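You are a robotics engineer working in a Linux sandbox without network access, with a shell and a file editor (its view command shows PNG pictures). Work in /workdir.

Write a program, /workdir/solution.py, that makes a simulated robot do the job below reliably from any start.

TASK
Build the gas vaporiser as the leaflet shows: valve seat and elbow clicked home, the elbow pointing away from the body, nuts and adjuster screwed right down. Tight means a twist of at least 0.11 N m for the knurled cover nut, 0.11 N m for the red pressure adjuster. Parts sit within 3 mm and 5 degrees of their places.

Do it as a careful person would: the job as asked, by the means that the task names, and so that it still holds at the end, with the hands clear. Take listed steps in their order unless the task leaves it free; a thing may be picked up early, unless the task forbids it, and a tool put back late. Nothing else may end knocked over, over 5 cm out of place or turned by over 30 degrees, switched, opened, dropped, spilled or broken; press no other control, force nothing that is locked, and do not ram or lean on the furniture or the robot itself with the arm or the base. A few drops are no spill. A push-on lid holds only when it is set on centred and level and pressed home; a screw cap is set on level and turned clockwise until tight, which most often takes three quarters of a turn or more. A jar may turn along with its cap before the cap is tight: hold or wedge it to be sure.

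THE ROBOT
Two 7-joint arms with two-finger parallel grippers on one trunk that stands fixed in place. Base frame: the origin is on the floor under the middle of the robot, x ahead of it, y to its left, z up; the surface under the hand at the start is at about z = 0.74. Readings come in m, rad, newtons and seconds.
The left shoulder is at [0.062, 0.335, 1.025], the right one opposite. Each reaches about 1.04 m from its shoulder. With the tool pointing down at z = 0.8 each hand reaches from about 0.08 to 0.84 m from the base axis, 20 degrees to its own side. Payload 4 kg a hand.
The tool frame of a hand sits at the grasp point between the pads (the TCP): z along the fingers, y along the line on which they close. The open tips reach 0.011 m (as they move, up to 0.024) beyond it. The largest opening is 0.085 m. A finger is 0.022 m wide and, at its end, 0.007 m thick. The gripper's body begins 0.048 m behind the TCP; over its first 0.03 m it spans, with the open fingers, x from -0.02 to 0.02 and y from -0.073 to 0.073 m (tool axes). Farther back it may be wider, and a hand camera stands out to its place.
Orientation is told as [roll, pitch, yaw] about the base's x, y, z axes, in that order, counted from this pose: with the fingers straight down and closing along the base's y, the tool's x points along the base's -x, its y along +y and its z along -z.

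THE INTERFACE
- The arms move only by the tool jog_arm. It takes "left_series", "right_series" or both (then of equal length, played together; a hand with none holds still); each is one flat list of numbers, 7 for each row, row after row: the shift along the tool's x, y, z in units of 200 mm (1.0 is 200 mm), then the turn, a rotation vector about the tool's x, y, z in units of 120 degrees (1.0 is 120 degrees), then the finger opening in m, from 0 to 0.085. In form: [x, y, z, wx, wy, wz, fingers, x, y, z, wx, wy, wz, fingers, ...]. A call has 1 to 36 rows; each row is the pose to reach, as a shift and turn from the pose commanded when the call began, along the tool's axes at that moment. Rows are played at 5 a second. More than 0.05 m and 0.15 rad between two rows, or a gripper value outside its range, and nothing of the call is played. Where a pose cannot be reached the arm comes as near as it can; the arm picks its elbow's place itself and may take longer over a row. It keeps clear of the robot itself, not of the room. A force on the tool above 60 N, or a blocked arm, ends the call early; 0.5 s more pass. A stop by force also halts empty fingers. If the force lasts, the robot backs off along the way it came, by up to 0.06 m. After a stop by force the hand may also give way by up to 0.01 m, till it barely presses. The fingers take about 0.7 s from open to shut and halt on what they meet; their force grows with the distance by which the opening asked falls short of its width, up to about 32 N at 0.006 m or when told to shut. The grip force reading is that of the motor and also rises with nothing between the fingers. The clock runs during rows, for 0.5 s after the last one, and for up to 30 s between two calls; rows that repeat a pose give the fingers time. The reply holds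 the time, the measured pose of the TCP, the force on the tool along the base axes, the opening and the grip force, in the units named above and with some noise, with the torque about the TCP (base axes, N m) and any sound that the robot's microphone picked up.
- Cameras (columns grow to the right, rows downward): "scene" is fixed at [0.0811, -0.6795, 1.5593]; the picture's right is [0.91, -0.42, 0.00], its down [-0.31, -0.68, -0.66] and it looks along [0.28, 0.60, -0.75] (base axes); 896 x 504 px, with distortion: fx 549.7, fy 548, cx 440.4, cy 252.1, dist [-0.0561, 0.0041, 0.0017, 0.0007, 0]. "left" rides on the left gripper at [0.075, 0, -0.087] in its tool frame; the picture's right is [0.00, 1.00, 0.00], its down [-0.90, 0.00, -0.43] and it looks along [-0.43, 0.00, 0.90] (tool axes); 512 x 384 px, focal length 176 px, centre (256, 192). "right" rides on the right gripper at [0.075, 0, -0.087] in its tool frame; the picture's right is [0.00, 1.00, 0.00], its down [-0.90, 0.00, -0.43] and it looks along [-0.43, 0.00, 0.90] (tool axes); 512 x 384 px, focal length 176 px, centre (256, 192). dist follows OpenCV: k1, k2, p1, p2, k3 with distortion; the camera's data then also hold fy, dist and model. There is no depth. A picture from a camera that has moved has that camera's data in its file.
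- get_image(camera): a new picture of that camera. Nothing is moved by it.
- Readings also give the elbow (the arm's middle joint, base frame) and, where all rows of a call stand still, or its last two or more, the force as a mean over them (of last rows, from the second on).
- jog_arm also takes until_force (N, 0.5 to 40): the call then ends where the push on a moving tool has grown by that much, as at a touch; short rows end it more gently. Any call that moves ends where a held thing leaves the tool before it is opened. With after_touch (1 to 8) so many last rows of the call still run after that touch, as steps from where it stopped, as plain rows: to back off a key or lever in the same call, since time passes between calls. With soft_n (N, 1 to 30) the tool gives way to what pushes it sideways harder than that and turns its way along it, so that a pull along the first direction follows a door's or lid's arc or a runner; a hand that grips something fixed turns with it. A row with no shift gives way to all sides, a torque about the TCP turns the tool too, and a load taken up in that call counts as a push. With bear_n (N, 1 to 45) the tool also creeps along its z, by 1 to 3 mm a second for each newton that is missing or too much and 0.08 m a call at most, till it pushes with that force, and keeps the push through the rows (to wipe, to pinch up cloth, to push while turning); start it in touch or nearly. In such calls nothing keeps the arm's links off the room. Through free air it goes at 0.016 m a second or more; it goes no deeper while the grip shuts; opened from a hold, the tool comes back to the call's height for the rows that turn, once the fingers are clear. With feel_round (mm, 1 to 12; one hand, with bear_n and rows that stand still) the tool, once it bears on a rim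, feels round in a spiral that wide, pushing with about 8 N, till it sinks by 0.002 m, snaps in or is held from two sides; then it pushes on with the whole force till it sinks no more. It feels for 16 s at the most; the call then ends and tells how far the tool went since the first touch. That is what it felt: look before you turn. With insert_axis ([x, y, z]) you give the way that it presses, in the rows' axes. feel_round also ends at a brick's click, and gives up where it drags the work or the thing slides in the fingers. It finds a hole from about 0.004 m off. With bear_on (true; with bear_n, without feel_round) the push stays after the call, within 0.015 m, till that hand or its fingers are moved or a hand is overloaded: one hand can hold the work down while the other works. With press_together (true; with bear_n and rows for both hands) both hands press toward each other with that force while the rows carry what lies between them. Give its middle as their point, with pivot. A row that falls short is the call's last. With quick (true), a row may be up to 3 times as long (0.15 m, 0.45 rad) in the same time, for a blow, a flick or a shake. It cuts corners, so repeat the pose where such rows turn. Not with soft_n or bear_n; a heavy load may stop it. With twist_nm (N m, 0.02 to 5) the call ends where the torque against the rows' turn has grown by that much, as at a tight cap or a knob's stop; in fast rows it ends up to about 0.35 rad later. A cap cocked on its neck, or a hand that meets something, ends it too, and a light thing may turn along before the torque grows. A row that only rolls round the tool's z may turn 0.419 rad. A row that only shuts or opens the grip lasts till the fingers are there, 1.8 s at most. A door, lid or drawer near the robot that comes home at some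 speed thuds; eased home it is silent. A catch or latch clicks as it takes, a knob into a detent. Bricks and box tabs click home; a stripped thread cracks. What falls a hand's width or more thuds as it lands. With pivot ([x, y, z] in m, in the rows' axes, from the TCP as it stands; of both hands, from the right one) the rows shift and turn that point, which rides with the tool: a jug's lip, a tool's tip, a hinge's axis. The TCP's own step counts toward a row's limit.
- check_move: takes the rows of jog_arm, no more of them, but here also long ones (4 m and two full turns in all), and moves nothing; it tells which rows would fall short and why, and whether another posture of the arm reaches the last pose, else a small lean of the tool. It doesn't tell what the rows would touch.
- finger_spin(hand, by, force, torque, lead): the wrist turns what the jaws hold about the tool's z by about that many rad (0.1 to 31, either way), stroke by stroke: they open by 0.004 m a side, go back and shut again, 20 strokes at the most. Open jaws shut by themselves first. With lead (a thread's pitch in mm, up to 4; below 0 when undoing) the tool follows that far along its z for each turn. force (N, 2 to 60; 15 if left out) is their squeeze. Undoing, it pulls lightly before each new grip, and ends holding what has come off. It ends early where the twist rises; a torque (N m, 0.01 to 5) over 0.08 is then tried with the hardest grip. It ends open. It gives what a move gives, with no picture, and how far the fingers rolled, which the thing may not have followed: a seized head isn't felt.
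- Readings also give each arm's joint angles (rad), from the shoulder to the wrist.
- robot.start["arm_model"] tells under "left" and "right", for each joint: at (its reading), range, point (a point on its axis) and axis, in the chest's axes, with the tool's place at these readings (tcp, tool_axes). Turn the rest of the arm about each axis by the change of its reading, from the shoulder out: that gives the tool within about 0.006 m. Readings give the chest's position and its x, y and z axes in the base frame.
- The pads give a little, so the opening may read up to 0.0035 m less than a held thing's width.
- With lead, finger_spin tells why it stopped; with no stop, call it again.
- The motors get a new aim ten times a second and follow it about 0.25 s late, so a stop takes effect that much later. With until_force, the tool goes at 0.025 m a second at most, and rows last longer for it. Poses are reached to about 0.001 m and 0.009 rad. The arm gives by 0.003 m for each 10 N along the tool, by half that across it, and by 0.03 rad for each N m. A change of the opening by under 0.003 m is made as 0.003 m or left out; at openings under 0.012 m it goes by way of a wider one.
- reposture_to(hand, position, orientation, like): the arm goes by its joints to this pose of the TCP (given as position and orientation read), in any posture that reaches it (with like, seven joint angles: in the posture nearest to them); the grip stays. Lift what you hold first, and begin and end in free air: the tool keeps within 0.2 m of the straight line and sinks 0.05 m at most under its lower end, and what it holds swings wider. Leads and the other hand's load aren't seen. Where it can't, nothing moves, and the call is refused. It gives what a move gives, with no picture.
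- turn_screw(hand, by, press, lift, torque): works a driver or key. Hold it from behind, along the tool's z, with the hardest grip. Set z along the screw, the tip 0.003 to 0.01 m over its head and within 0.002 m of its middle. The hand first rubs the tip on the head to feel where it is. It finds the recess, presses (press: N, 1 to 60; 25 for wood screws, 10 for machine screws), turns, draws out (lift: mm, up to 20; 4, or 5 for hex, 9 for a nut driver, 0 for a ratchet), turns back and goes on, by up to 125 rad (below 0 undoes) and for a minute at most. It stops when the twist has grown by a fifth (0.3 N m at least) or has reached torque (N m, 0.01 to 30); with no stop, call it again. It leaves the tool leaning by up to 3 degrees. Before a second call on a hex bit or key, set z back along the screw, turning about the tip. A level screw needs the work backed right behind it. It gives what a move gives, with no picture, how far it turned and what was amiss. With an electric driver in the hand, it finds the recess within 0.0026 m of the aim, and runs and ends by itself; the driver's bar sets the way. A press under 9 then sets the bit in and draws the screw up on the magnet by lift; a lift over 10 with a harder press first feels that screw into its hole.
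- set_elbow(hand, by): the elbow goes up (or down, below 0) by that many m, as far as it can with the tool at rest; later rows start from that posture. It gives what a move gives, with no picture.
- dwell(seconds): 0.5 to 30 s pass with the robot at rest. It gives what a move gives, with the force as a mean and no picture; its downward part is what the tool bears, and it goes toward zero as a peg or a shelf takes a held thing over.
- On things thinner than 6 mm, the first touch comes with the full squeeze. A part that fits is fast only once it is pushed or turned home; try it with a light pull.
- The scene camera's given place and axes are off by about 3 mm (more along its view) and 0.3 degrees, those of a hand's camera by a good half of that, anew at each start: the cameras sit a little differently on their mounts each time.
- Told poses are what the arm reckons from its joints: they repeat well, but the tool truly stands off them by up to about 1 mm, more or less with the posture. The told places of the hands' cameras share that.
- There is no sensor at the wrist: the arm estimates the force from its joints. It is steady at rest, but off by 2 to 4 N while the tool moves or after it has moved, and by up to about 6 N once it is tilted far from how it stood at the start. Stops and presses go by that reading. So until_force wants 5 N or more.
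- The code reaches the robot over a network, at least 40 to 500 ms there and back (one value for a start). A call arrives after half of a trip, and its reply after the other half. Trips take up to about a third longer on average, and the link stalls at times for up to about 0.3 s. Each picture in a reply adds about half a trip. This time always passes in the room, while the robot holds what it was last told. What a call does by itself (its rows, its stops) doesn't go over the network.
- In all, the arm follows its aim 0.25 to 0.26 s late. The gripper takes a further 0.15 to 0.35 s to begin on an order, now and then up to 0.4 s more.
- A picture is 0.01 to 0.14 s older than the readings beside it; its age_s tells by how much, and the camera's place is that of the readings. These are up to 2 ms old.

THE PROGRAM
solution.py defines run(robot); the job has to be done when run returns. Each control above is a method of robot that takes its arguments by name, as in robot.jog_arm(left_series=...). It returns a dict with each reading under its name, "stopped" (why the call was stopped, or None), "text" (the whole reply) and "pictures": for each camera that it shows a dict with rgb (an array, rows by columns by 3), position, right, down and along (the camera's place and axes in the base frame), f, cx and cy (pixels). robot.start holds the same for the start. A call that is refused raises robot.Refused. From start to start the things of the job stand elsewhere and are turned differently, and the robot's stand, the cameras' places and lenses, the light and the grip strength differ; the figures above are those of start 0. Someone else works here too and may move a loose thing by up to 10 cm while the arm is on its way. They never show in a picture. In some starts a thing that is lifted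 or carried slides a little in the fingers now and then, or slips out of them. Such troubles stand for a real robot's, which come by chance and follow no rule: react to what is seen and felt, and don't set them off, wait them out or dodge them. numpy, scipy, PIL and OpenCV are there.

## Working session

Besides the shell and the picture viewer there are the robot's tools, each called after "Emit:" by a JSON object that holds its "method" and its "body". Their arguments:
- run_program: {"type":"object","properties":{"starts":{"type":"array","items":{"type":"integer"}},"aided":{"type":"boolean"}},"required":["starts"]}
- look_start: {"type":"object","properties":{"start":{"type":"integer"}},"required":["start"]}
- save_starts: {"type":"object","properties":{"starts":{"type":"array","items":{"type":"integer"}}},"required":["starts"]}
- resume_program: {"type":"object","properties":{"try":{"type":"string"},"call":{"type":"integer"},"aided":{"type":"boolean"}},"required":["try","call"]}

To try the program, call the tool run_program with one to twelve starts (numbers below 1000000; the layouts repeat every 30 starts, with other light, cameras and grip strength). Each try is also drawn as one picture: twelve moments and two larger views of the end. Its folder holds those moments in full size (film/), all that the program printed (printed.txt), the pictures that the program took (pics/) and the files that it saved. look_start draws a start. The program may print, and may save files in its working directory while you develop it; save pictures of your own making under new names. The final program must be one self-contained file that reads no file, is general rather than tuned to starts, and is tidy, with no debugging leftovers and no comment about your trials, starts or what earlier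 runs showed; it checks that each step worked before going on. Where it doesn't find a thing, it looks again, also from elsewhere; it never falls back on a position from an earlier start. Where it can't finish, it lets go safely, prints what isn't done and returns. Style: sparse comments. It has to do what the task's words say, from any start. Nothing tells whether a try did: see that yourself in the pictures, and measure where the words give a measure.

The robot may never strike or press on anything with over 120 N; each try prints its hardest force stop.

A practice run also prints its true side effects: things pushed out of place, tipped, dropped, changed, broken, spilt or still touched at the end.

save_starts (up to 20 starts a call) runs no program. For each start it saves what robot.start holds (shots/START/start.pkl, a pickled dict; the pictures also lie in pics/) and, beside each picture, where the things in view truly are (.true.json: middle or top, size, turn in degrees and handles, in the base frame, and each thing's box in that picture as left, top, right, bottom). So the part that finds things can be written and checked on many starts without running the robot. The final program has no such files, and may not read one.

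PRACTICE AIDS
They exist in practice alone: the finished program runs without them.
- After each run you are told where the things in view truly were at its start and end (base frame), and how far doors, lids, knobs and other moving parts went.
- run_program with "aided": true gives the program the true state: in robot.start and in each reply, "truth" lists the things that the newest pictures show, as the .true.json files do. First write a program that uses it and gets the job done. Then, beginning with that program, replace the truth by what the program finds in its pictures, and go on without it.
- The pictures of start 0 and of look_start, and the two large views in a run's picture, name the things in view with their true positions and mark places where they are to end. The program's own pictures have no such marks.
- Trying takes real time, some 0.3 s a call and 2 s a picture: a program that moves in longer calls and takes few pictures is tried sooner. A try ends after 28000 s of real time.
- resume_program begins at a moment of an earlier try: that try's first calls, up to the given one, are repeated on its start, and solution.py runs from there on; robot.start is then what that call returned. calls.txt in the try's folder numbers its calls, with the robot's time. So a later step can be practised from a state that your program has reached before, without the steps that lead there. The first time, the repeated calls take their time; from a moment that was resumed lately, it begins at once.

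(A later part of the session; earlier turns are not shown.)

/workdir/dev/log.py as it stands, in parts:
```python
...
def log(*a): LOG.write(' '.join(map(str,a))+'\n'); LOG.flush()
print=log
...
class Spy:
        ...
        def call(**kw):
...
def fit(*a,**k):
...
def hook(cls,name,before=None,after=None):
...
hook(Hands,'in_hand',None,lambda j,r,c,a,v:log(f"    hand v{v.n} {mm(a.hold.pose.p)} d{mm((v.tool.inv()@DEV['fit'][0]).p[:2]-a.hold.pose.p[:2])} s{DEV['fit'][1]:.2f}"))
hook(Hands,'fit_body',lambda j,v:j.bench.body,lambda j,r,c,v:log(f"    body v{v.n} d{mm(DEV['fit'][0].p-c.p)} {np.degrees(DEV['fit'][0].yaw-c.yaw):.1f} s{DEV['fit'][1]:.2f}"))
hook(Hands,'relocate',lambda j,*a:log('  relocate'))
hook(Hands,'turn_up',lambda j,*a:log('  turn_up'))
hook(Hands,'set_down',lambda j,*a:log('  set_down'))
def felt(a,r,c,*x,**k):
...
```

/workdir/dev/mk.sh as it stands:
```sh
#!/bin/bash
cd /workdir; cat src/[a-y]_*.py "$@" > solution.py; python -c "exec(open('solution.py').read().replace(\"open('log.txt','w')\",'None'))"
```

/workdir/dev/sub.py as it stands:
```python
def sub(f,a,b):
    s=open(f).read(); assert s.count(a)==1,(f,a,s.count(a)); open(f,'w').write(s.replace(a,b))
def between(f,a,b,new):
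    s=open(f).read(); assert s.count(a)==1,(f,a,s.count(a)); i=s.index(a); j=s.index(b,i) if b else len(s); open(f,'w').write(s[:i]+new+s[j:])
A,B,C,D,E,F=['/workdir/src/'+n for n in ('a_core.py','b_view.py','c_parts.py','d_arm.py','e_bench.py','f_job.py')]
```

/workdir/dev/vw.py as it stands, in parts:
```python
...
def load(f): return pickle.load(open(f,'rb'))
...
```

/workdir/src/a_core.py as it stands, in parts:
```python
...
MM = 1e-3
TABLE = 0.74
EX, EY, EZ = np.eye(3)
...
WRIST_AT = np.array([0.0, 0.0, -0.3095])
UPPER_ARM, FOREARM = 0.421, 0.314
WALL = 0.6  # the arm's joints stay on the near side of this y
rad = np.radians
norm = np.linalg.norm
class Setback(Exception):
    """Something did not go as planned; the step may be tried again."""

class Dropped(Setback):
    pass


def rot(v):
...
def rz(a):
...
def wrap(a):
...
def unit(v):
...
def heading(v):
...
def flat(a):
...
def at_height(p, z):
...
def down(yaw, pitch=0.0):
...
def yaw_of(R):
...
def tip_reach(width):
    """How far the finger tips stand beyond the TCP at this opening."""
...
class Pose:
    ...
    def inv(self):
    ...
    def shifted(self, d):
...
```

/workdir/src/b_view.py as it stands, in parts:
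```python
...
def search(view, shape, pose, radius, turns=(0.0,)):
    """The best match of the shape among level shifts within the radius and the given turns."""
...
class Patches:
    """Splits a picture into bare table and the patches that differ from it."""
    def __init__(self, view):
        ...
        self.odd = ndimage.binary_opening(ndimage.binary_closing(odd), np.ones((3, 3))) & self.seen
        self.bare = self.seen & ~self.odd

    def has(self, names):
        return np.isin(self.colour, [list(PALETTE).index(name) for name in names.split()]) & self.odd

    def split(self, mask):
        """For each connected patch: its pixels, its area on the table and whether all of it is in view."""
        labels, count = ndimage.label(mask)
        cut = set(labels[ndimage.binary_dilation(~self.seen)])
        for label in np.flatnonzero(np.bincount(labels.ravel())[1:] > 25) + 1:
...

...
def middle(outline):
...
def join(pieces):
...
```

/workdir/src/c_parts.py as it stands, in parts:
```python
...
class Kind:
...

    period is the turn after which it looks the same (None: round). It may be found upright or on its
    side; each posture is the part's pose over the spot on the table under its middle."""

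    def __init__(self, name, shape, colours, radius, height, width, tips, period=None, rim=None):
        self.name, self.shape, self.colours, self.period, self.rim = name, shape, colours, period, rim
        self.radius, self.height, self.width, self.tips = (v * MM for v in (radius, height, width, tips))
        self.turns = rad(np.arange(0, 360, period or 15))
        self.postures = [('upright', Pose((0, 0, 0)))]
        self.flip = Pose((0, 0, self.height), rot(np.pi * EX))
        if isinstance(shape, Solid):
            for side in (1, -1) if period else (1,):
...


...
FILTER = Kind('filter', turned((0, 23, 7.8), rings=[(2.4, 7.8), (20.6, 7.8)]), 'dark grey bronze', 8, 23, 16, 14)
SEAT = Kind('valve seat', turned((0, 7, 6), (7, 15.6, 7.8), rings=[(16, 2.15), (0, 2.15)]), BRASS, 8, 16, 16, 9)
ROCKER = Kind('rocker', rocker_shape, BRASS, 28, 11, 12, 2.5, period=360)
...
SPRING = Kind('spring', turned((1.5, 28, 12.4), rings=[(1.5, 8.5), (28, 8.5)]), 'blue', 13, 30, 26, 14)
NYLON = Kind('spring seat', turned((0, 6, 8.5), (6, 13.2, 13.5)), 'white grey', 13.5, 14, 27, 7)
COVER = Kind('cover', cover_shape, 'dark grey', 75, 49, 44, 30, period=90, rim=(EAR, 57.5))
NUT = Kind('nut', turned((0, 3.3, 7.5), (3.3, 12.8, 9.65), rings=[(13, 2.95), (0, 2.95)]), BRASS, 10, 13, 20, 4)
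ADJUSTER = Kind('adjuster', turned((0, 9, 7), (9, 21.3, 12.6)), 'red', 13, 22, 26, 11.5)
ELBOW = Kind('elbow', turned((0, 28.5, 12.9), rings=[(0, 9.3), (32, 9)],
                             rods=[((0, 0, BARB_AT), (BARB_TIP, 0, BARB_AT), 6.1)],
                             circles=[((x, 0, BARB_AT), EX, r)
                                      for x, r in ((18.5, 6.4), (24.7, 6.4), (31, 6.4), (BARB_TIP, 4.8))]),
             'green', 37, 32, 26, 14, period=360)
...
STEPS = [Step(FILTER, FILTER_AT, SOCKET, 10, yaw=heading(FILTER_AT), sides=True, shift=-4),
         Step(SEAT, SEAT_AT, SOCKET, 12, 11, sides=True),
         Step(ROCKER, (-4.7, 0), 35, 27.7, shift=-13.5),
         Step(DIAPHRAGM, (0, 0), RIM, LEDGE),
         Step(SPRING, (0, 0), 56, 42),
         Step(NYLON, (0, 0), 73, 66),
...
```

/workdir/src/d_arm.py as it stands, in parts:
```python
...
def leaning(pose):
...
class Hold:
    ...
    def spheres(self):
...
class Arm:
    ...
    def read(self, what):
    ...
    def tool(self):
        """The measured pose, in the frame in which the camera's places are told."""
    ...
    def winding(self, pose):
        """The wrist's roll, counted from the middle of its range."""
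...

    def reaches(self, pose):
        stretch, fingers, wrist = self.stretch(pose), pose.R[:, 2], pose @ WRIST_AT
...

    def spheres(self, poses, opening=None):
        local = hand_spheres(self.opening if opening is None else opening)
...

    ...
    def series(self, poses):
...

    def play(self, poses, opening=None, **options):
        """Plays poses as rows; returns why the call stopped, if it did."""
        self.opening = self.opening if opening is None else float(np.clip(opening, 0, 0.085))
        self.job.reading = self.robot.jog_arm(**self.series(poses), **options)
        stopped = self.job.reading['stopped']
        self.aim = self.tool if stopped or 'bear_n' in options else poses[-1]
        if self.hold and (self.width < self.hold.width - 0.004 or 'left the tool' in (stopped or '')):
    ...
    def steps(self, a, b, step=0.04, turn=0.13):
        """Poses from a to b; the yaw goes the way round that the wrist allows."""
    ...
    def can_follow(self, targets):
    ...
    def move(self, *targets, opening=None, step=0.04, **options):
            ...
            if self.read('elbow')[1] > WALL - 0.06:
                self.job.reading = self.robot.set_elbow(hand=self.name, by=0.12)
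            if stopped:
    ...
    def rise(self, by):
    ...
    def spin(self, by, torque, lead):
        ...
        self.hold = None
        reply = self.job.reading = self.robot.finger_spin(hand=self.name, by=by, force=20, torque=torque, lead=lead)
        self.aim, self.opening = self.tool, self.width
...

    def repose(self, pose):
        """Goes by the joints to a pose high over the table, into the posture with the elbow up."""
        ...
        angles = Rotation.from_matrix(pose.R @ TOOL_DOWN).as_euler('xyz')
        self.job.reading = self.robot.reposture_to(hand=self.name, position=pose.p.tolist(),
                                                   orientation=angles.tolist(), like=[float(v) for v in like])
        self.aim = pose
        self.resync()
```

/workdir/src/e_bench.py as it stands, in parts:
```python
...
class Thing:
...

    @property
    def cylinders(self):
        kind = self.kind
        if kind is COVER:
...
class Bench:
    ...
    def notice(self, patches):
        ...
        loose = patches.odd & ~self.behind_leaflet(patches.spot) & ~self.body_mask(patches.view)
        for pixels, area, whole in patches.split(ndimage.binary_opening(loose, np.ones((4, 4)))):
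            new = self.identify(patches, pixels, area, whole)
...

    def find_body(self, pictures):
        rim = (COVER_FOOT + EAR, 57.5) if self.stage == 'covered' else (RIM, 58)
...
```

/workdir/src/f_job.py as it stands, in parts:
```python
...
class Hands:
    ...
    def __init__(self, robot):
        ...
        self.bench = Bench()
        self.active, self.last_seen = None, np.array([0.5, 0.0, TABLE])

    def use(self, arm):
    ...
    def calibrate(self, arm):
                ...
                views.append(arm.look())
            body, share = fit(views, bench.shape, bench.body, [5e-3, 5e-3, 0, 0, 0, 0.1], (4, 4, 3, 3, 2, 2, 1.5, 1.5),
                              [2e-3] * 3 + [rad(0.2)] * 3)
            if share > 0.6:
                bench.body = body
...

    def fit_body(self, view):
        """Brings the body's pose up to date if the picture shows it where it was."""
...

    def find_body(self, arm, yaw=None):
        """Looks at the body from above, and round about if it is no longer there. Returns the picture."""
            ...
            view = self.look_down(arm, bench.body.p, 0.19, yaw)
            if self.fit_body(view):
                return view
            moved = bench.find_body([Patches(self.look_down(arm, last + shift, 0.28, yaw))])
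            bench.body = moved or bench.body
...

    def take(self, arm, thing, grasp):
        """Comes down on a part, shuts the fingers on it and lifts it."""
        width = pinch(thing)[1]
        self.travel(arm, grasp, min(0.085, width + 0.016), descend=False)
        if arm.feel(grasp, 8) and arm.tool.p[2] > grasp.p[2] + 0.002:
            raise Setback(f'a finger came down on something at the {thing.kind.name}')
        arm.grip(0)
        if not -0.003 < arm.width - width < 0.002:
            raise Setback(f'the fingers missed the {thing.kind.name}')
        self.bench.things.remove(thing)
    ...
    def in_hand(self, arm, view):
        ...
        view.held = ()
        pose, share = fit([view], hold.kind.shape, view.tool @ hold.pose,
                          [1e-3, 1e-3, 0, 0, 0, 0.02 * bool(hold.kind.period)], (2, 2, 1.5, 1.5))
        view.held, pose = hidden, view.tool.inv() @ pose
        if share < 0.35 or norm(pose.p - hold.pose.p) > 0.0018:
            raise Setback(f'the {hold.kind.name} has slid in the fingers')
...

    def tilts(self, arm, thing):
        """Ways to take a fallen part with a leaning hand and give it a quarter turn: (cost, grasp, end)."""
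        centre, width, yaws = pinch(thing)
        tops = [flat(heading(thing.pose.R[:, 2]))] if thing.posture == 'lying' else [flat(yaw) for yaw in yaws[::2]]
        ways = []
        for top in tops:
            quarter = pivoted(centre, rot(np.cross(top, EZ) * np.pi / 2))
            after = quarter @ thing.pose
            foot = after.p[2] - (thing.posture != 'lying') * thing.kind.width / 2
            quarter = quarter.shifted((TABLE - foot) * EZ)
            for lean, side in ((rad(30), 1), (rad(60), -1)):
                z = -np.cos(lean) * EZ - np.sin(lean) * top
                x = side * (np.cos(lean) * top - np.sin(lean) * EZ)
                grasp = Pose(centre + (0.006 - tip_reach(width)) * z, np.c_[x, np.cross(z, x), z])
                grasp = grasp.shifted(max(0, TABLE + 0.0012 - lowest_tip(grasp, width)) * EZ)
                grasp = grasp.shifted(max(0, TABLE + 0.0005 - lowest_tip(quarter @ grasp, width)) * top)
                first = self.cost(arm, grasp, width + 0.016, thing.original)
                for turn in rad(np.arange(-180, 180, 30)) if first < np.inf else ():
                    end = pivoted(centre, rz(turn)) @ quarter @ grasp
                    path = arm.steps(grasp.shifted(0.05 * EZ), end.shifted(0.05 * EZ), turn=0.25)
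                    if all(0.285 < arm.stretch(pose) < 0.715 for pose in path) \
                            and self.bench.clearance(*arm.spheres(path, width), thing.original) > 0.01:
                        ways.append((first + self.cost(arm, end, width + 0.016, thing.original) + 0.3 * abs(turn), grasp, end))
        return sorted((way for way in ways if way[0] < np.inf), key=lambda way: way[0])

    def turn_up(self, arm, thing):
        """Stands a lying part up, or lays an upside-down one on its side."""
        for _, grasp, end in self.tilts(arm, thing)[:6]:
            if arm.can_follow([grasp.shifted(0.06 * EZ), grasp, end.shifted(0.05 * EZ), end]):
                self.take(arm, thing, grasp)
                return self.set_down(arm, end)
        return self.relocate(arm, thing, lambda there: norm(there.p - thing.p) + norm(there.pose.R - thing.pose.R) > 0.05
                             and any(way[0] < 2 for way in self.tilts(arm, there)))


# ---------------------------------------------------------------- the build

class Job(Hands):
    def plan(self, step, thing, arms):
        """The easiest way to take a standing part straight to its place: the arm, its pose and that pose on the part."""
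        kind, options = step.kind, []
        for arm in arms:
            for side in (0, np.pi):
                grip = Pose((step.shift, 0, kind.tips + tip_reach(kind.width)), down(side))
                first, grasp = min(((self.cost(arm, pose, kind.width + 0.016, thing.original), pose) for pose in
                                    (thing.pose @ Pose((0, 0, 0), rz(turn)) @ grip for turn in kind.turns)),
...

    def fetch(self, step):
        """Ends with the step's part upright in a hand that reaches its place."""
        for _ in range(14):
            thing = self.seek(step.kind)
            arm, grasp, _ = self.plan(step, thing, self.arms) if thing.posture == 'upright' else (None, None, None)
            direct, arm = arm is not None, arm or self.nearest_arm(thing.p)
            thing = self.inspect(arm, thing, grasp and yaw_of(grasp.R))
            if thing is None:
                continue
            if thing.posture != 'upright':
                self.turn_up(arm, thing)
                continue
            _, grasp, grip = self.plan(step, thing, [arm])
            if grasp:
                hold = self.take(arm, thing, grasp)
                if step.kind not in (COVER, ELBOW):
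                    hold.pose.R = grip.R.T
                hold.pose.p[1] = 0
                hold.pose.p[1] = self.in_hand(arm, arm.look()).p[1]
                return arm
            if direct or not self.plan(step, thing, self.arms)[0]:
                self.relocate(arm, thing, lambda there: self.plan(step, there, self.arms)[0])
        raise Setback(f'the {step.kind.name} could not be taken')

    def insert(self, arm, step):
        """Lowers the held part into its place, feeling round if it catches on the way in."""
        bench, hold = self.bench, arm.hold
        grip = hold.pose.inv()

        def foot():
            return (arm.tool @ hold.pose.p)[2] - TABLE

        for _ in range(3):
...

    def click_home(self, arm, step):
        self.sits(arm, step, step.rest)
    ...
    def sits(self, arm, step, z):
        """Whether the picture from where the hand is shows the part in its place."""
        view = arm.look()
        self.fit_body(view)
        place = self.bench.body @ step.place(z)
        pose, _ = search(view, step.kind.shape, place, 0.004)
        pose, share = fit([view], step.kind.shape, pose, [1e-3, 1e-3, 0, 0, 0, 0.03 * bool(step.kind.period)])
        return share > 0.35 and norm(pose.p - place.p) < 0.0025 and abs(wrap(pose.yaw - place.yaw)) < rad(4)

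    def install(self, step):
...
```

```bash
cd /workdir && grep -n -B14 'left the tool' runs/015_start3/trace.txt | cut -c1-260 | sed -n '12,32p'; grep -h -i -E 'slip|slid|drop' runs/01[1-6]*/log.txt runs/01[1-6]*/printed.txt | cut -c1-150 | sort | uniq -c
```

```text
22-39 81.6 filter jog_arm {} left [0.6036, 0.2348, 0.7785] [-0.002, 0.0, -2.618] F[-1.3, 0.1, 1.0] w0.0156 q[0.2, 0.9, 0.1, 1.4, -0.1, 0.8, -0.6] | 
23-40 82.8 filter jog_arm {} left [0.6039, 0.2352, 0.7985] [-0.002, 0.0, -2.618] F[0.3, 0.2, -0.2] w0.0156 q[0.2, 0.8, 0.1, 1.4, -0.1, 0.9, -0.6] |  || inhand (5.8 0.2 26.5) tilt 0 z [0.76, 0.783]
24-42 84.5 filter jog_arm {} left [0.604, 0.235, 0.8579] [-0.002, 0.0, -2.618] F[-0.5, -0.4, -1.4] w0.0156 q[0.2, 0.7, 0.1, 1.4, -0.1, 1.0, -0.6] |  || inhand (5.8 -0.0 26.9) tilt 0 z [0.819, 0.842]
25:43 85.9 filter jog_arm {} left [0.5331, 0.1576, 0.8563] [-0.002, 0.0, -2.815] F[-1.0, -0.8, -0.1] w0.0 q[0.4, 0.7, 0.0, 1.6, -0.0, 0.9, -0.6] | stopped in row 3 (left hand): the held thing left the tool; the commanded pose is now the measured one || inhand 
--
290-366 641.8 filter jog_arm {} left [0.5523, 0.015, 0.849] [0.004, -0.003, 0.963] F[1.0, -1.2, -0.2] w0.016 q[0.4, 0.9, -0.4, 1.2, 0.4, 1.1, 1.4] |  || inhand (3.9 0.1 27.0) tilt 0 z [0.811, 0.834]
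291-368 645.0 filter jog_arm {'until_force': 7} left [0.5519, 0.0147, 0.8025] [0.002, -0.002, 0.961] F[0.2, -0.5, 2.3] w0.016 q[0.4, 0.9, -0.4, 1.3, 0.4, 1.0, 1.3] |  || inhand (4.2 -0.6 26.5) tilt 0 z [0.765, 0.788]
292-369 646.3 filter jog_arm {} left [0.5528, 0.0141, 0.803] [-0.003, -0.002, 0.963] F[-1.2, 1.7, 9.1] w0.016 q[0.4, 0.9, -0.4, 1.3, 0.4, 1.0, 1.3] |  || inhand (3.6 -0.2 26.0) tilt 1 z [0.765, 0.788]
293-370 647.6 filter jog_arm {} left [0.5527, 0.0141, 0.8029] [-0.01, 0.0, 0.962] F[-2.2, 2.4, 15.7] w0.016 q[0.4, 0.9, -0.4, 1.3, 0.4, 1.0, 1.3] |  || inhand (3.5 -0.1 26.9) tilt 1 z [0.765, 0.788]
294-371 649.0 filter jog_arm {} left [0.5525, 0.0143, 0.8027] [-0.016, 0.002, 0.962] F[-2.4, 2.0, 19.8] w0.016 q[0.4, 0.9, -0.4, 1.3, 0.4, 1.0, 1.3] |  || inhand (3.5 -0.2 26.7) tilt 1 z [0.765, 0.788]
295-372 650.3 filter jog_arm {} left [0.5525, 0.0143, 0.8027] [-0.017, 0.004, 0.962] F[-4.1, 3.6, 24.8] w0.016 q[0.4, 0.9, -0.4, 1.3, 0.4, 1.0, 1.3] |  || inhand (3.5 -0.2 26.7) tilt 2 z [0.764, 0.788]
296-373 651.6 filter jog_arm {} left [0.5524, 0.0145, 0.8025] [-0.024, 0.004, 0.96] F[-3.7, 3.3, 29.0] w0.016 q[0.4, 0.9, -0.4, 1.3, 0.4, 1.0, 1.3] |  || inhand (3.6 -0.2 26.5) tilt 2 z [0.764, 0.788]
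297-374 653.5 filter jog_arm {'until_force': 7} left [0.5537, 0.0139, 0.803] [-0.03, 0.006, 0.96] F[0.3, 0.0, 3.1] w0.016 q[0.4, 0.9, -0.4, 1.3, 0.4, 1.0, 1.3] | stopped in row 6 (left hand): the force on the tool changed by as much as was asked; the commanded
298-375 658.6 filter jog_arm {'bear_n': 8, 'feel_round': 3} left [0.5501, 0.0181, 0.7966] [-0.043, 0.004, 0.961] F[0.3, -0.2, 0.3] w0.016 q[0.3, 0.9, -0.4, 1.4, 0.4, 0.9, 1.3] | the left tool went since the first touch: [-0.0037, 0.0043, -0.0063] / stopped in 
299-376 661.0 filter jog_arm {'bear_n': 1} left [0.5502, 0.0181, 0.7966] [-0.043, 0.004, 0.961] F[0.3, -0.3, -0.1] w0.016 q[0.3, 0.9, -0.4, 1.4, 0.4, 0.9, 1.3] |  || inhand (3.9 -0.2 26.7) tilt 3 z [0.758, 0.782]
300-377 662.9 filter jog_arm {} left [0.5502, 0.0182, 0.8482] [-0.043, 0.004, 0.961] F[-0.1, 0.0, 0.3] w0.016 q[0.3, 0.8, -0.4, 1.3, 0.4, 1.0, 1.4] |  || inhand (4.0 -0.3 26.3) tilt 3 z [0.81, 0.834]
301-378 664.4 filter jog_arm {} left [0.5713, 0.0972, 0.8431] [0.002, -0.002, 0.961] F[0.2, 0.1, 0.5] w0.016 q[0.2, 0.8, -0.4, 1.3, 0.4, 1.0, 1.5] |  || inhand (4.0 0.0 26.1) tilt 0 z [0.805, 0.828]
302-380 665.7 filter jog_arm {} left [0.5726, 0.097, 0.8484] [0.0, -0.002, 0.961] F[0.0, -0.4, -0.4] w0.016 q[0.2, 0.8, -0.4, 1.3, 0.4, 1.1, 1.5] |  || inhand (4.0 0.4 26.4) tilt 0 z [0.811, 0.834]
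303-381 667.1 filter jog_arm {} left [0.5529, 0.0148, 0.8487] [0.002, -0.003, 0.961] F[0.9, 0.8, -0.2] w0.016 q[0.4, 0.9, -0.4, 1.2, 0.4, 1.1, 1.4] |  || inhand (3.5 -0.1 26.7) tilt 0 z [0.811, 0.834]
304:383 669.6 filter jog_arm {} left [0.4435, 0.2644, 0.9312] [-0.003, 0.002, 1.288] F[0.2, 0.3, -0.3] w0.0 q[-0.2, 0.4, -0.5, 1.9, 0.2, 1.0, 1.5] | heard: thud / stopped in row 8 (left hand): the held thing left the tool; the commanded pose is now the measure
      1     raise Dropped(f'the {self.hold.kind.name} slipped out of the fingers')
      1 <run_path>.Dropped: the filter slipped out of the fingers
      1 Not done: filter, valve seat, rocker, diaphragm, spring, spring seat, cover, nut, nut, nut, nut, adjuster, elbow (the filter has slid in the fingers)
      1 Not done: spring, spring seat, cover, nut, nut, nut, nut, adjuster, elbow (the spring has slid in the fingers)
      1 the cover has slid in the fingers
      7 the filter has slid in the fingers
      2 the filter slipped out of the fingers
      3 the nut slipped out of the fingers
      5 the rocker has slid in the fingers
      2 the rocker slipped out of the fingers
      7 the spring has slid in the fingers
      1 the valve seat has slid in the fingers
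```

```bash
cd /workdir && cp -r src /tmp/src_bak1 && cat > /tmp/p.py <<'EOF'
exec(open('/workdir/dev/sub.py').read())
sub(A,'''class Dropped(Setback):
    pass
''','''class Dropped(Setback):
    """The part is neither in the fingers nor in its place."""
''')
# ---- patches: second chance masks
sub(B,'''        self.bare = self.seen & ~self.odd
''','''        self.bare = self.seen & ~self.odd
        nearby = cv2.medianBlur(np.uint8(np.clip(tint * 100 + 128, 0, 255)), 71) / 100 - 1.28
        self.sharp = (norm((tint - nearby)[..., :2], axis=2) > 0.12) | (green - around > 0.3)
''')
sub(B,'''        labels, count = ndimage.label(mask)
''','''        labels, _ = ndimage.label(ndimage.binary_opening(mask, np.ones((4, 4))))
''')
between(E,"        for pixels, area, whole in patches.split(ndimage.binary_opening(loose","    def find_body",'''        unexplained = np.zeros_like(loose)
        for pixels, area, whole in patches.split(loose):
            new = self.identify(patches, pixels, area, whole)
            unexplained[pixels] = new is None or new.score < 0.35
            self.add(new)
        # A part may have run together with glare or with its neighbour.
        for mask in [patches.sharp] + [patches.has(colours) for colours in {kind.colours for kind in self.wanted}]:
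            for pixels, area, whole in patches.split(ndimage.binary_closing(mask) & unexplained):
                new = self.identify(patches, pixels, area, whole)
                if new and new.score > 0.35:
                    self.add(new)
                    unexplained[pixels] = False

    def add(self, new):
        same = [old for old in self.things if new and norm(old.p - new.p) < 0.016]
        if new and not any(norm(old.p - new.p) < 0.006 and old.quality > 1.2 * new.quality for old in same):
            self.things = [old for old in self.things if old not in same] + [new]

''')
sub(E,'''    @property
    def cylinders(self):
''','''    def flip(self):
        self.posture, self.pose = 'upside down', self.pose @ Pose((0, 0, self.kind.height), rot(np.pi * EX))

    @property
    def cylinders(self):
''')
sub(C,"        self.flip = Pose((0, 0, self.height), rot(np.pi * EX))\n","")
sub(C,'''    period is the turn after which it looks the same (None: round). It may be found upright or on its
    side; each posture is the part's pose over the spot on the table under its middle."""

    def __init__(self, name, shape, colours, radius, height, width, tips, period=None, rim=None):
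''','''    period is the turn after which it looks the same (None: round), and neck the height of a narrower foot.
    It may be found upright or on its side; each posture is its pose over the spot under its middle."""

    def __init__(self, name, shape, colours, radius, height, width, tips, period=None, rim=None, neck=0):
''')
sub(C,'''        self.radius, self.height, self.width, self.tips = (v * MM for v in (radius, height, width, tips))
''','''        self.radius, self.height, self.width, self.tips, self.neck = np.array([radius, height, width, tips, neck]) * MM
''')
sub(C,"BRASS, 8, 16, 16, 9)","BRASS, 8, 16, 16, 9, neck=7)")
sub(C,"13.5, 14, 27, 7)","13.5, 14, 27, 7, neck=6)")
sub(C,"BRASS, 10, 13, 20, 4)","BRASS, 10, 13, 20, 4, neck=3.3)")
sub(C,"'red', 13, 22, 26, 11.5)","'red', 13, 22, 26, 11.5, neck=9)")
# ---- arm: one gate for all calls
sub(D,'''    def play(self, poses, opening=None, **options):
''','''    def call(self, control, **arguments):
        """Runs a control that moves the arm; returns why it stopped, if it did."""
        try:
            self.job.reading = reply = control(**arguments)
        except self.robot.Refused as refusal:
            raise Setback(f'the {self.name} arm refused a move: {refusal}') from refusal
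        self.job.clicks += bool(re.search('heard:.*(snap|click)', reply['text']))
        return reply['stopped']

    def play(self, poses, opening=None, **options):
''')
sub(D,'''        self.job.reading = self.robot.jog_arm(**self.series(poses), **options)
        stopped = self.job.reading['stopped']
''','''        stopped = self.call(self.robot.jog_arm, **self.series(poses), **options)
''')
sub(D,"self.job.reading = self.robot.set_elbow(hand=self.name, by=0.12)","self.call(self.robot.set_elbow, hand=self.name, by=0.12)")
between(D,"        reply = self.job.reading = self.robot.finger_spin","    def repose",'''        stopped = self.call(self.robot.finger_spin, hand=self.name, by=by, force=20, torque=torque, lead=lead)
        self.aim, self.opening = self.tool, self.width
        if self.width < 0.012:
            raise Setback('there is nothing between the jaws to turn')
        rolled = re.search(r'fingers rolled: (-?[\\d.]+)', self.job.reading['text'])
        return float(rolled.group(1)) if rolled else 0.0, 'twist' in (stopped or '')

''')
between(D,"        self.job.reading = self.robot.reposture_to","        self.aim = pose\n",'''        self.call(self.robot.reposture_to, hand=self.name, position=pose.p.tolist(), orientation=angles.tolist(),
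                  like=[float(v) for v in like])
''')
# ---- job
sub(F,'''        self.active, self.last_seen = None, np.array([0.5, 0.0, TABLE])
''','''        self.active, self.last_seen, self.clicks = None, np.array([0.5, 0.0, TABLE]), 0
''')
sub(F,"            body, share = fit(views, bench.shape","            body, score = fit(views, bench.shape")
sub(F,"            if share > 0.6:","            if score > 0.5:")
between(F,"    def fit_body(self, view):","    def find_body(self, arm",'''    def fit_body(self, view, least=0.45):
        """The body's exact pose, if the picture shows it about where it was."""
        bench = self.bench
        body, _ = search(view, bench.shape, bench.body, 0.006, rad([-3, -1.5, 0, 1.5, 3]))
        body, score = fit([view], bench.shape, body, [2e-3, 2e-3, 5e-4, 0, 0, 0.03])
        return Pose(at_height(body.p, TABLE), body.R) if score > least else None

''')
sub(F,'''            if self.fit_body(view):
                return view
''','''            body = self.fit_body(view)
            if body:
                bench.body = body
                return view
''')
sub(F,"        pose, share = fit([view], hold.kind.shape, view.tool @ hold.pose,","        pose, score = fit([view], hold.kind.shape, view.tool @ hold.pose,")
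sub(F,"        if share < 0.35 or norm(pose.p - hold.pose.p) > 0.0018:","        if score < 0.3 or norm(pose.p - hold.pose.p) > 0.0018:")
sub(F,'''    def take(self, arm, thing, grasp):
        """Comes down on a part, shuts the fingers on it and lifts it."""
        width = pinch(thing)[1]
        self.travel(arm, grasp, min(0.085, width + 0.016), descend=False)
        if arm.feel(grasp, 8) and arm.tool.p[2] > grasp.p[2] + 0.002:
            raise Setback(f'a finger came down on something at the {thing.kind.name}')
        arm.grip(0)
        if not -0.003 < arm.width - width < 0.002:
''','''    def close_on(self, arm, grasp, opening):
        """Comes down to a pose and shuts the fingers; returns their width."""
        if norm((arm.aim.p - grasp.p)[:2]) > 0.002 or norm(arm.aim.R - grasp.R) > 0.05:
            self.travel(arm, grasp, min(0.085, opening), descend=False)
        elif arm.opening < opening - 0.003:
            arm.grip(opening)
        if arm.feel(grasp, 8) and arm.tool.p[2] > grasp.p[2] + 0.002:
            raise Setback('a finger came down on something')
        arm.grip(0)
        return arm.width

    def upside_down(self, arm, kind, grasp):
        """Feels whether the narrow foot of a standing part is at the top."""
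        for lower in (0, 0.0012):
            top = grasp.shifted((kind.height - kind.neck / 2 - kind.tips - lower) * EZ)
            width = self.close_on(arm, top, kind.width + 0.016)
            arm.grip(kind.width + 0.016)
            if width > 0.005:
                return width < kind.width - 0.0028
        raise Setback(f'the fingers missed the {kind.name}')

    def take(self, arm, thing, grasp):
        """Comes down on a part, shuts the fingers on it and lifts it."""
        width = pinch(thing)[1]
        if not -0.003 < self.close_on(arm, grasp, width + 0.016) - width < 0.002:
''')
between(F,"    def tilts(self, arm, thing):","# ---------------------------------------------------------------- the build",'''    def tilts(self, arm, thing):
        """Ways to take a fallen part with a leaning hand and give it a quarter turn: (cost, grasp, end)."""
        centre, width, yaws = pinch(thing)
        tops = [flat(heading(thing.pose.R[:, 2]))] if thing.posture == 'lying' else [flat(yaw) for yaw in yaws[::2]]
        ways = []
        for top in tops:
            quarter = pivoted(centre, rot(np.cross(top, EZ) * np.pi / 2))
            after = quarter @ thing.pose
            foot = after.p[2] - (thing.posture != 'lying') * thing.kind.width / 2
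            quarter = quarter.shifted((TABLE - foot) * EZ)
            for lean, side in ((rad(30), 1), (rad(60), -1)):
                z = -np.cos(lean) * EZ - np.sin(lean) * top
                x = side * (np.cos(lean) * top - np.sin(lean) * EZ)
                grasp = Pose(centre + (0.006 - tip_reach(width)) * z, np.c_[x, np.cross(z, x), z])
                grasp = grasp.shifted(max(0, TABLE + 0.0012 - lowest_tip(grasp, width)) * EZ)
                grasp = grasp.shifted(max(0, TABLE + 0.0005 - lowest_tip(quarter @ grasp, width)) * top)
                first = self.cost(arm, grasp, width + 0.016, thing.original)
                for turn in rad(np.arange(-180, 180, 30)) if first < np.inf else ():
                    end = pivoted(centre, rz(turn)) @ quarter @ grasp
                    cost = first + self.cost(arm, end, width + 0.016, thing.original) + 0.3 * abs(turn)
                    path = arm.steps(grasp.shifted(0.05 * EZ), end.shifted(0.05 * EZ), turn=0.25) if cost < np.inf else []
                    if path and all(0.285 < arm.stretch(pose) < 0.715 and arm.keeps_off_wall(pose) for pose in path) \\
                            and self.bench.clearance(*arm.spheres(path, width), thing.original) > 0.01:
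                        ways.append((cost, grasp, end))
        return sorted(ways, key=lambda way: way[0])

    def arm_to_turn(self, thing):
        """The arm that can best turn a fallen part where it lies, or else the nearest."""
        costs = {arm: way[0] for arm in self.arms for way in self.tilts(arm, thing)[:1]}
        return min(costs, key=costs.get) if costs else self.nearest_arm(thing.p)

    def turn_up(self, arm, thing):
        """Stands a lying part up, or lays an upside-down one on its side; if need be, moves it first."""
        self.use(arm)
        for _, grasp, end in self.tilts(arm, thing)[:6]:
            if arm.can_follow([grasp.shifted(0.06 * EZ), grasp, end.shifted(0.05 * EZ), end]):
                self.take(arm, thing, grasp)
                return self.set_down(arm, end)
        return self.relocate(arm, thing, lambda there: norm(there.p - thing.p) + norm(there.pose.R - thing.pose.R) > 0.05
                             and any(way[0] < 2 for way in self.tilts(arm, there)))


''')
between(D,"    def reaches(self, pose):","    def spheres(self, poses",'''    def elbows(self, pose):
        """The elbow at its highest, and as far to the left as a leaning hand may take it."""
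        stretch, fingers = self.stretch(pose), pose.R[:, 2]
        out = unit(pose @ WRIST_AT - self.shoulder)
        left = unit(np.cross(EZ, out))
        up = np.cross(out, left)
        along = (stretch ** 2 + UPPER_ARM ** 2 - FOREARM ** 2) / (2 * stretch)
        swivel = min(np.pi / 2, np.arctan2(-fingers @ left, -fingers @ up) + 0.5)
        return [self.shoulder + along * out + np.sqrt(UPPER_ARM ** 2 - along ** 2) * side
                for side in (up, np.cos(swivel) * up + np.sin(swivel) * left)]

    def keeps_off_wall(self, pose):
        wrist = pose @ WRIST_AT
        return not leaning(pose) or (max(self.elbows(pose)[1][1], wrist[1] + 0.1) < WALL and wrist[0] < 0.72)

    def reaches(self, pose):
        if not 0.262 < self.stretch(pose) < 0.715 or abs(self.winding(pose)) > rad(152):
            return False
        bend = np.arccos(unit(pose @ WRIST_AT - self.elbows(pose)[0]) @ pose.R[:, 2])
        return not leaning(pose) or (0.45 < bend < 1.9 and self.keeps_off_wall(pose))

''')
between(F,"class Job(Hands):","    def plan(",'''class Job(Hands):
    def __init__(self, robot):
        super().__init__(robot)
        self.inserted = None  # the step whose part is in the body, and the tool's pose on the body there
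        self.seat = None
        self.redone = set()

''')
between(F,"    def fetch(self, step):","    def insert(self",'''    def fetch(self, step):
        """Ends with the step's part upright in a hand that reaches its place."""
        kind = step.kind
        for _ in range(14):
            thing = self.seek(kind)
            arm, grasp, _ = self.plan(step, thing, self.arms) if thing.posture == 'upright' else (None, None, None)
            direct = arm is not None
            arm = arm or (self.nearest_arm(thing.p) if thing.posture == 'upright' else self.arm_to_turn(thing))
            thing = self.inspect(arm, thing, grasp and yaw_of(grasp.R))
            if thing is None:
                continue
            if thing.posture != 'upright':
                self.turn_up(self.arm_to_turn(thing), thing)
                continue
            _, grasp, grip = self.plan(step, thing, [arm])
            if grasp is None:
                if direct or not self.plan(step, thing, self.arms)[0]:
                    self.relocate(arm, thing, lambda there: self.plan(step, there, self.arms)[0])
            elif kind.neck and kind in self.bench.dropped and self.upside_down(arm, kind, grasp):
                arm.rise(0.05)
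                thing.flip()
                self.turn_up(self.arm_to_turn(thing), thing)
            else:
                hold = self.take(arm, thing, grasp)
                if kind not in (COVER, ELBOW):
                    hold.pose.R = grip.R.T
                hold.pose.p[1] = 0
                hold.pose.p[1] = self.in_hand(arm, arm.look()).p[1]
                return arm
        raise Setback(f'the {kind.name} could not be taken')

''')
sub(F,'''            self.in_hand(arm, arm.look())
            if not arm.feel(goal.shifted(0.004 * EZ)):
''','''            view = arm.look()
            self.in_hand(arm, view)
            body = self.fit_body(view, 0.25)
            if body is None or norm(body.p - bench.body.p) > 0.003:
                continue
            if not arm.feel(goal.shifted(0.004 * EZ)):
''')
between(F,"    def click_home(self",None,'''    def regrip(self, arm, step):
        """Shuts the fingers on the inserted part again."""
        self.find_body(arm, yaw_of((self.bench.body @ self.seat).R))
        width = self.close_on(arm, self.bench.body @ self.seat, step.kind.width + 0.006)
        if abs(width - step.kind.width) > 0.003:
            raise Dropped(f'the {step.kind.name} is not in its place')

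    def sits(self, arm, step, z):
        """Whether a picture from where the hand is, or else one from above, shows the part in its place."""
        for look in (arm.look, lambda: self.find_body(arm)):
            view = look()
            self.bench.body = self.fit_body(view) or self.bench.body
            place = self.bench.body @ step.place(z)
            pose, score = fit([view], step.kind.shape, place, [1e-3, 1e-3, 0, 0, 0, 0.03 * bool(step.kind.period)])
            if score > 0.25 and norm(pose.p - place.p) < 0.0025 and abs(wrap(pose.yaw - place.yaw)) < rad(4):
                return True
        return False

    def put_in(self, step):
        """Brings a part to its place. A threaded one stays between the jaws; any other is let go and checked."""
        arm = self.fetch(step)
        self.clicks, hold = 0, arm.hold
        self.insert(arm, step)
        self.seat = self.bench.body.inv() @ arm.tool
        if step.lead:
            return
        arm.release(0.008 if step.kind.rim else 0.005)
        arm.rise(0.04)
        self.bench.done.append(step)
        sits = self.sits(arm, step, step.rest)
        self.bench.done.pop()
        if not sits and step not in self.redone:
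            self.redone.add(step)
            self.regrip(arm, step)
            if not self.clicks:
                arm.hold = hold
                arm.rise(step.entry - step.rest + 0.005)
                raise Setback(f'the {step.kind.name} does not sit right')
            arm.release(0.005)
            arm.rise(0.04)

    def click_home(self, arm, step):
        """Presses on the part with shut fingers. If no click is heard, a light pull tells whether it holds."""
        top = self.bench.body @ step.place(step.rest + step.kind.height + tip_reach(0))
        press = min((top @ Pose((0, 0, 0), down(side)) for side in (0, np.pi)),
                    key=lambda pose: self.cost(arm, pose, 0, body=False) + abs(arm.winding(pose) - arm.winding(arm.aim)))
        self.travel(arm, press, 0, descend=False)
        arm.grip(0)
        if arm.feel(press.shifted(-0.004 * EZ), 6, 0.002) and abs(arm.tool.p[2] - press.p[2]) < 0.004:
            for force in (32, 40, 45):
                arm.bear(force)
                if self.clicks:
                    break
            arm.ease()
        arm.rise(0.04)
        if not self.clicks:
            self.regrip(arm, step)
            start = arm.aim
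            fast = arm.feel(start.shifted(0.005 * EZ), 6, 0.001)
            arm.move(start)
            arm.release(0.005)
            arm.rise(0.04)
            if not fast:
                raise Setback(f'the {step.kind.name} did not click')

    def screw_down(self, arm, step):
        """Runs the thread down, tightens it while pressing the body to the table, then tries the twist."""
        if not arm.hold:
            self.regrip(arm, step)
        turns, travel = 0.0, (step.rest - step.home) / MM / step.lead
        while turns < travel + 4:
            rolled, seated = arm.spin(4 * np.pi, 0.08, step.lead)
            turns += max(0.25, rolled / (2 * np.pi))
            self.seat.p[2] = arm.tool.p[2] - TABLE
            if seated:
                arm.grip(0)
                arm.bear(8)
                arm.play([arm.aim @ Pose((0, 0, 0), rz(rad(a))) for a in (0, 3, 6, 9, 12, 12)], bear_n=8)
                arm.ease()
                arm.grip(step.kind.width + 0.008)
                if arm.spin(0.2, 0.13, step.lead)[1]:
                    return arm.rise(0.04)
        raise Setback(f'the {step.kind.name} does not come tight')

    def install(self, step):
        if self.inserted is not step:
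            self.put_in(step)
            self.inserted = step
        if step.lead:
            self.screw_down(self.active, step)
        elif step.clicks:
            self.click_home(self.active, step)
        self.bench.done.append(step)

    def recover(self, error, step=None):
        """Puts back what is still in the hand and gets clear; after a drop, looks where the part went."""
        arm = self.active
        if isinstance(error, Dropped):
            arm.hold, self.inserted, self.last_seen = None, None, at_height(arm.tool.p, TABLE)
        if arm.hold:
            return self.set_down(arm, arm.hold.taken)
        if arm.tool.p[2] < TABLE + 0.14:
            if arm.opening < 0.003 < arm.width:
                arm.grip(arm.width + 0.006)
            arm.rise(0.05)
        if isinstance(error, Dropped):
            self.bench.dropped.add(step.kind)
            self.bench.notice(Patches(self.look_down(arm, self.last_seen, 0.2, opening=0.085)))
        return None

    def attempt(self, action, *arguments):
        error = None
        for _ in range(8):
            try:
                if error and self.active:
                    self.recover(error, *arguments)
                return action(*arguments)
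            except Setback as setback:
                print(f'Trying again: {setback}')
                error = setback
        raise error

    def prepare(self):
        for arm in self.arms:
            arm.repose(arm.parking)
        self.active = None
        self.survey()
        for arm in self.arms[::-1]:
            self.calibrate(arm)

    def build(self):
        self.attempt(self.prepare)
        for step in STEPS:
            self.attempt(self.install, step)

    def stand_clear(self):
        arm = self.active
        for action in (lambda: self.recover(None), lambda: arm.hold and arm.release(0.008), lambda: self.park(arm)):
            try:
                action()
            except Setback as setback:
                print(setback)


def run(robot):
    job = Job(robot)
    try:
        job.build()
    except Setback as error:
        print('Not done:', ', '.join(step.kind.name for step in STEPS if step not in job.bench.done), f'({error})')
    if job.active:
        job.stand_clear()
''')
L='/workdir/dev/log.py'
sub(L,'''hook(Hands,'fit_body',lambda j,v:j.bench.body,lambda j,r,c,v:log(''','''hook(Hands,'fit_body',lambda j,v,*a:j.bench.body,lambda j,r,c,v,*a:log(''')
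sub(L,"hook(Hands,'set_down'","hook(Hands,'upside_down',None,lambda j,r,c,*a:log('  upside_down',r))\nhook(Job,'regrip',lambda j,*a:log('  regrip'))\nhook(Hands,'set_down'")
EOF
python /tmp/p.py && cat > dev/quick.py <<'EOF'
def short(self,arm,step):
    arm.spin(2.3,0.08,step.lead); arm.rise(0.04)
Job.screw_down=short
EOF
bash dev/mk.sh dev/log.py dev/quick.py && cat > dev/t11.py <<'EOF'
exec(open('/workdir/dev/off.py').read())
class R: pass
r=R(); r.start=pickle.load(open('/workdir/shots/0/start.pkl','rb')); r.Refused=ValueError
j=Job(r); b=j.bench; b.body=Pose((0.5,0.0,TABLE)); b.leaflet=(Pose((0.63,0,TABLE)),0.21)
for a in j.arms: a.aim=a.parking
rng=np.random.default_rng(0)
class V: camera=Pose((0,0,2))
for kind in (ELBOW,NUT,FILTER,SEAT,NYLON,SPRING,ADJUSTER):
    ok=[];pl=[]
    for i in range(40):
        while True:
            p=np.array([rng.uniform(0.27,0.65),rng.uniform(-0.48,0.5),TABLE])
            if norm(p[:2]-(0.5,0))>0.14 and not(p[0]>0.57 and abs(p[1])<0.25): break
        po,off=kind.postures[1+rng.integers(len(kind.postures)-1)]
        t=Thing(kind,po,Pose(p,rz(rng.uniform(0,6.3))),off,1,V); b.things=[t]
        w=[len(j.tilts(a,t))>0 for a in j.arms]; ok.append(any(w))
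    print(kind.name,np.mean(ok))
EOF
time python dev/t11.py; time python dev/t10.py '015_start[06]'
```

```text
elbow 0.55
nut 0.5
filter 0.65
valve seat 0.8
spring seat 0.55
spring 0.6
adjuster 0.65
('cover', 'upright') 2 score [0.85 0.86 0.87] err [0.8 1. ]
('diaphragm', 'upright') 1 score [0.86 0.86 0.86] err [1.2 1.2]
('filter', 'upright') 2 score [0.83 0.83 0.83] err [1.2 1.3]
('nut', 'lying') 4 score [0.64 0.66 0.7 ] err [0.7 0.9]
('nut', 'upright') 4 score [0.75 0.76 0.79] err [0.8 1.2]
('rocker', 'upright') 4 score [0.55 0.57 0.6 ] err [0.8 0.8]
('spring', 'upright') 1 score [0.52 0.52 0.52] err [1.4 1.4]
('spring seat', 'upright') 1 score [0.89 0.89 0.89] err [0.5 0.5]
('valve seat', 'upright') 3 score [0.74 0.75 0.75] err [0.8 1.4]
ghosts [('_start0', 28, 'nut', 0.22)]
real	0m4.766s
user	0m4.828s
sys	0m0.047s

real	0m47.134s
user	0m46.304s
sys	0m0.734s
```

```bash
cd /workdir && bash dev/mk.sh dev/log.py
```

```text
(no output)
```

Emit:
{"method": "run_program", "body": {"starts": [0,1,2,3], "aided": true}}

```text
start 0: the program ran to its end; ended at 1539 s after 395 calls; force stops 0; side effects: none; picture: runs/017_start0/film.png
truly, at the start (base frame, m): vaporiser body middle [0.485, -0.033, 0.768], turned 178.0 degrees; bronze filter thimble middle [0.462, 0.238, 0.751], turned -157.0 degrees; valve rocker middle [0.517, 0.137, 0.745], turned 85.0 degrees; orange bossed diaphragm middle [0.327, 0.125, 0.749], turned -73.0 degrees; blue main spring middle [0.506, 0.263, 0.755], turned 131.0 degrees; nylon spring seat middle [0.34, 0.285, 0.747], turned -82.0 degrees; black tower cover middle [0.514, -0.27, 0.764], turned -84.0 degrees; brass valve seat middle [0.544, 0.191, 0.748], turned -170.0 degrees; knurled cover nut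 middle [0.258, -0.066, 0.746], turned 60.0 degrees; knurled cover nut middle [0.292, -0.252, 0.746], turned 112.0 degrees; knurled cover nut middle [0.377, -0.206, 0.746], turned -146.0 degrees; knurled cover nut middle [0.362, -0.435, 0.746], turned 117.0 degrees; red pressure adjuster middle [0.492, -0.163, 0.751], turned -43.0 degrees; green outlet elbow middle [0.5, -0.421, 0.751], turned -121.0 degrees; vaporiser leaflet middle [0.703, -0.13, 0.873], turned -89.0 degrees
truly, at the end (base frame, m): vaporiser body middle [0.488, -0.035, 0.768], turned 174.0 degrees; nylon spring seat middle [0.492, -0.024, 0.813], turned -117.0 degrees; black tower cover middle [0.493, -0.024, 0.806], turned -96.0 degrees; knurled cover nut middle [0.543, 0.018, 0.796], turned 31.0 degrees; knurled cover nut middle [0.534, -0.074, 0.796], turned 141.0 degrees; knurled cover nut middle [0.443, -0.065, 0.796], turned -153.0 degrees; knurled cover nut middle [0.451, 0.027, 0.796], turned 153.0 degrees; red pressure adjuster middle [0.493, -0.024, 0.832], turned -16.0 degrees; green outlet elbow middle [0.4, -0.015, 0.78], turned 174.0 degrees

start 1: the program ran to its end; ended at 1166 s after 393 calls; force stops 0; side effects: none; picture: runs/017_start1/film.png
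truly, at the start (base frame, m): vaporiser body middle [0.448, -0.004, 0.768], turned -90.0 degrees; bronze filter thimble middle [0.272, -0.048, 0.751], turned 56.0 degrees; valve rocker middle [0.406, 0.218, 0.745], turned -125.0 degrees; orange bossed diaphragm middle [0.509, 0.211, 0.749], turned 81.0 degrees; blue main spring middle [0.41, 0.134, 0.755], turned -27.0 degrees; nylon spring seat middle [0.412, 0.324, 0.747], turned -174.0 degrees; black tower cover middle [0.484, -0.209, 0.764], turned -84.0 degrees; brass valve seat middle [0.584, 0.057, 0.748], turned 25.0 degrees; knurled cover nut middle [0.304, -0.182, 0.746], turned -67.0 degrees; knurled cover nut middle [0.388, -0.143, 0.746], turned -122.0 degrees; knurled cover nut middle [0.305, -0.245, 0.746], turned -7.0 degrees; knurled cover nut middle [0.402, -0.343, 0.746], turned 136.0 degrees; red pressure adjuster middle [0.573, -0.035, 0.751], turned 34.0 degrees; green outlet elbow middle [0.529, -0.372, 0.751], turned -166.0 degrees; vaporiser leaflet middle [0.727, 0.05, 0.873], turned -92.0 degrees
truly, at the end (base frame, m): vaporiser body middle [0.448, -0.006, 0.768], turned -92.0 degrees; nylon spring seat middle [0.437, -0.001, 0.813], turned 137.0 degrees; black tower cover middle [0.437, -0.001, 0.806], turned -93.0 degrees; knurled cover nut middle [0.393, 0.047, 0.797], turned -49.0 degrees; knurled cover nut middle [0.481, -0.049, 0.796], turned -146.0 degrees; knurled cover nut middle [0.485, 0.043, 0.796], turned -143.0 degrees; knurled cover nut middle [0.421, -0.357, 0.746], turned 172.0 degrees; red pressure adjuster middle [0.573, -0.035, 0.751], turned 34.0 degrees; green outlet elbow middle [0.529, -0.372, 0.751], turned -166.0 degrees

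start 2: the program ran to its end; ended at 1546 s after 386 calls; force stops 0; side effects: none; picture: runs/017_start2/film.png
truly, at the start (base frame, m): vaporiser body middle [0.488, 0.021, 0.768], turned -90.0 degrees; bronze filter thimble middle [0.515, 0.174, 0.751], turned -149.0 degrees; valve rocker middle [0.49, 0.414, 0.745], turned 108.0 degrees; orange bossed diaphragm middle [0.348, 0.19, 0.749], turned 98.0 degrees; blue main spring middle [0.497, 0.241, 0.755], turned -96.0 degrees; nylon spring seat middle [0.483, 0.341, 0.747], turned 161.0 degrees; black tower cover middle [0.65, -0.292, 0.764], turned 29.0 degrees; brass valve seat middle [0.586, 0.093, 0.748], turned -51.0 degrees; knurled cover nut middle [0.391, -0.078, 0.746], turned 85.0 degrees; knurled cover nut middle [0.333, -0.104, 0.746], turned 94.0 degrees; knurled cover nut middle [0.49, -0.152, 0.746], turned 113.0 degrees; knurled cover nut middle [0.405, -0.246, 0.746], turned 79.0 degrees; red pressure adjuster middle [0.59, -0.05, 0.751], turned 90.0 degrees; green outlet elbow middle [0.45, -0.306, 0.751], turned 155.0 degrees; vaporiser leaflet middle [0.721, 0.032, 0.873], turned -88.0 degrees
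truly, at the end (base frame, m): vaporiser body middle [0.487, 0.021, 0.768], turned -93.0 degrees; nylon spring seat middle [0.477, 0.026, 0.813], turned 127.0 degrees; black tower cover middle [0.476, 0.026, 0.806], turned 87.0 degrees; knurled cover nut middle [0.52, -0.023, 0.796], turned 63.0 degrees; knurled cover nut middle [0.524, 0.069, 0.796], turned 107.0 degrees; knurled cover nut middle [0.433, 0.074, 0.796], turned 126.0 degrees; knurled cover nut middle [0.428, -0.018, 0.796], turned 74.0 degrees; red pressure adjuster middle [0.476, 0.026, 0.832], turned 164.0 degrees; green outlet elbow middle [0.471, -0.068, 0.78], turned -93.0 degrees

start 3: the program ran to its end; ended at 1205 s after 655 calls; force stops 0; side effects: none; picture: runs/017_start3/film.png
truly, at the start (base frame, m): vaporiser body middle [0.514, 0.04, 0.768], turned -92.0 degrees; bronze filter thimble middle [0.609, 0.237, 0.751], turned 152.0 degrees; valve rocker middle [0.659, 0.358, 0.745], turned 72.0 degrees; orange bossed diaphragm middle [0.342, 0.06, 0.749], turned -178.0 degrees; blue main spring middle [0.44, 0.311, 0.755], turned -2.0 degrees; nylon spring seat middle [0.355, 0.239, 0.747], turned -144.0 degrees; black tower cover middle [0.565, -0.167, 0.764], turned 140.0 degrees; brass valve seat middle [0.547, 0.228, 0.748], turned 89.0 degrees; knurled cover nut middle [0.447, -0.095, 0.746], turned 35.0 degrees; knurled cover nut middle [0.348, -0.141, 0.746], turned -16.0 degrees; knurled cover nut middle [0.291, -0.178, 0.746], turned 130.0 degrees; knurled cover nut middle [0.333, -0.266, 0.746], turned -84.0 degrees; red pressure adjuster middle [0.626, -0.007, 0.751], turned -5.0 degrees; green outlet elbow middle [0.468, -0.296, 0.751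], turned -59.0 degrees; vaporiser leaflet middle [0.802, 0.062, 0.873], turned -84.0 degrees
truly, at the end (base frame, m): vaporiser body middle [0.511, 0.044, 0.768], turned -91.0 degrees; orange bossed diaphragm middle [0.499, 0.049, 0.787], turned -163.0 degrees; blue main spring middle [0.499, 0.05, 0.797], turned -32.0 degrees; nylon spring seat middle [0.499, 0.049, 0.813], turned -159.0 degrees; black tower cover middle [0.484, -0.061, 0.788], turned 165.0 degrees; knurled cover nut middle [0.445, -0.099, 0.746], turned 31.0 degrees; knurled cover nut middle [0.348, -0.141, 0.746], turned -16.0 degrees; knurled cover nut middle [0.333, -0.266, 0.746], turned -84.0 degrees; red pressure adjuster middle [0.626, -0.007, 0.751], turned -5.0 degrees; green outlet elbow middle [0.468, -0.296, 0.751], turned -59.0 degrees
```

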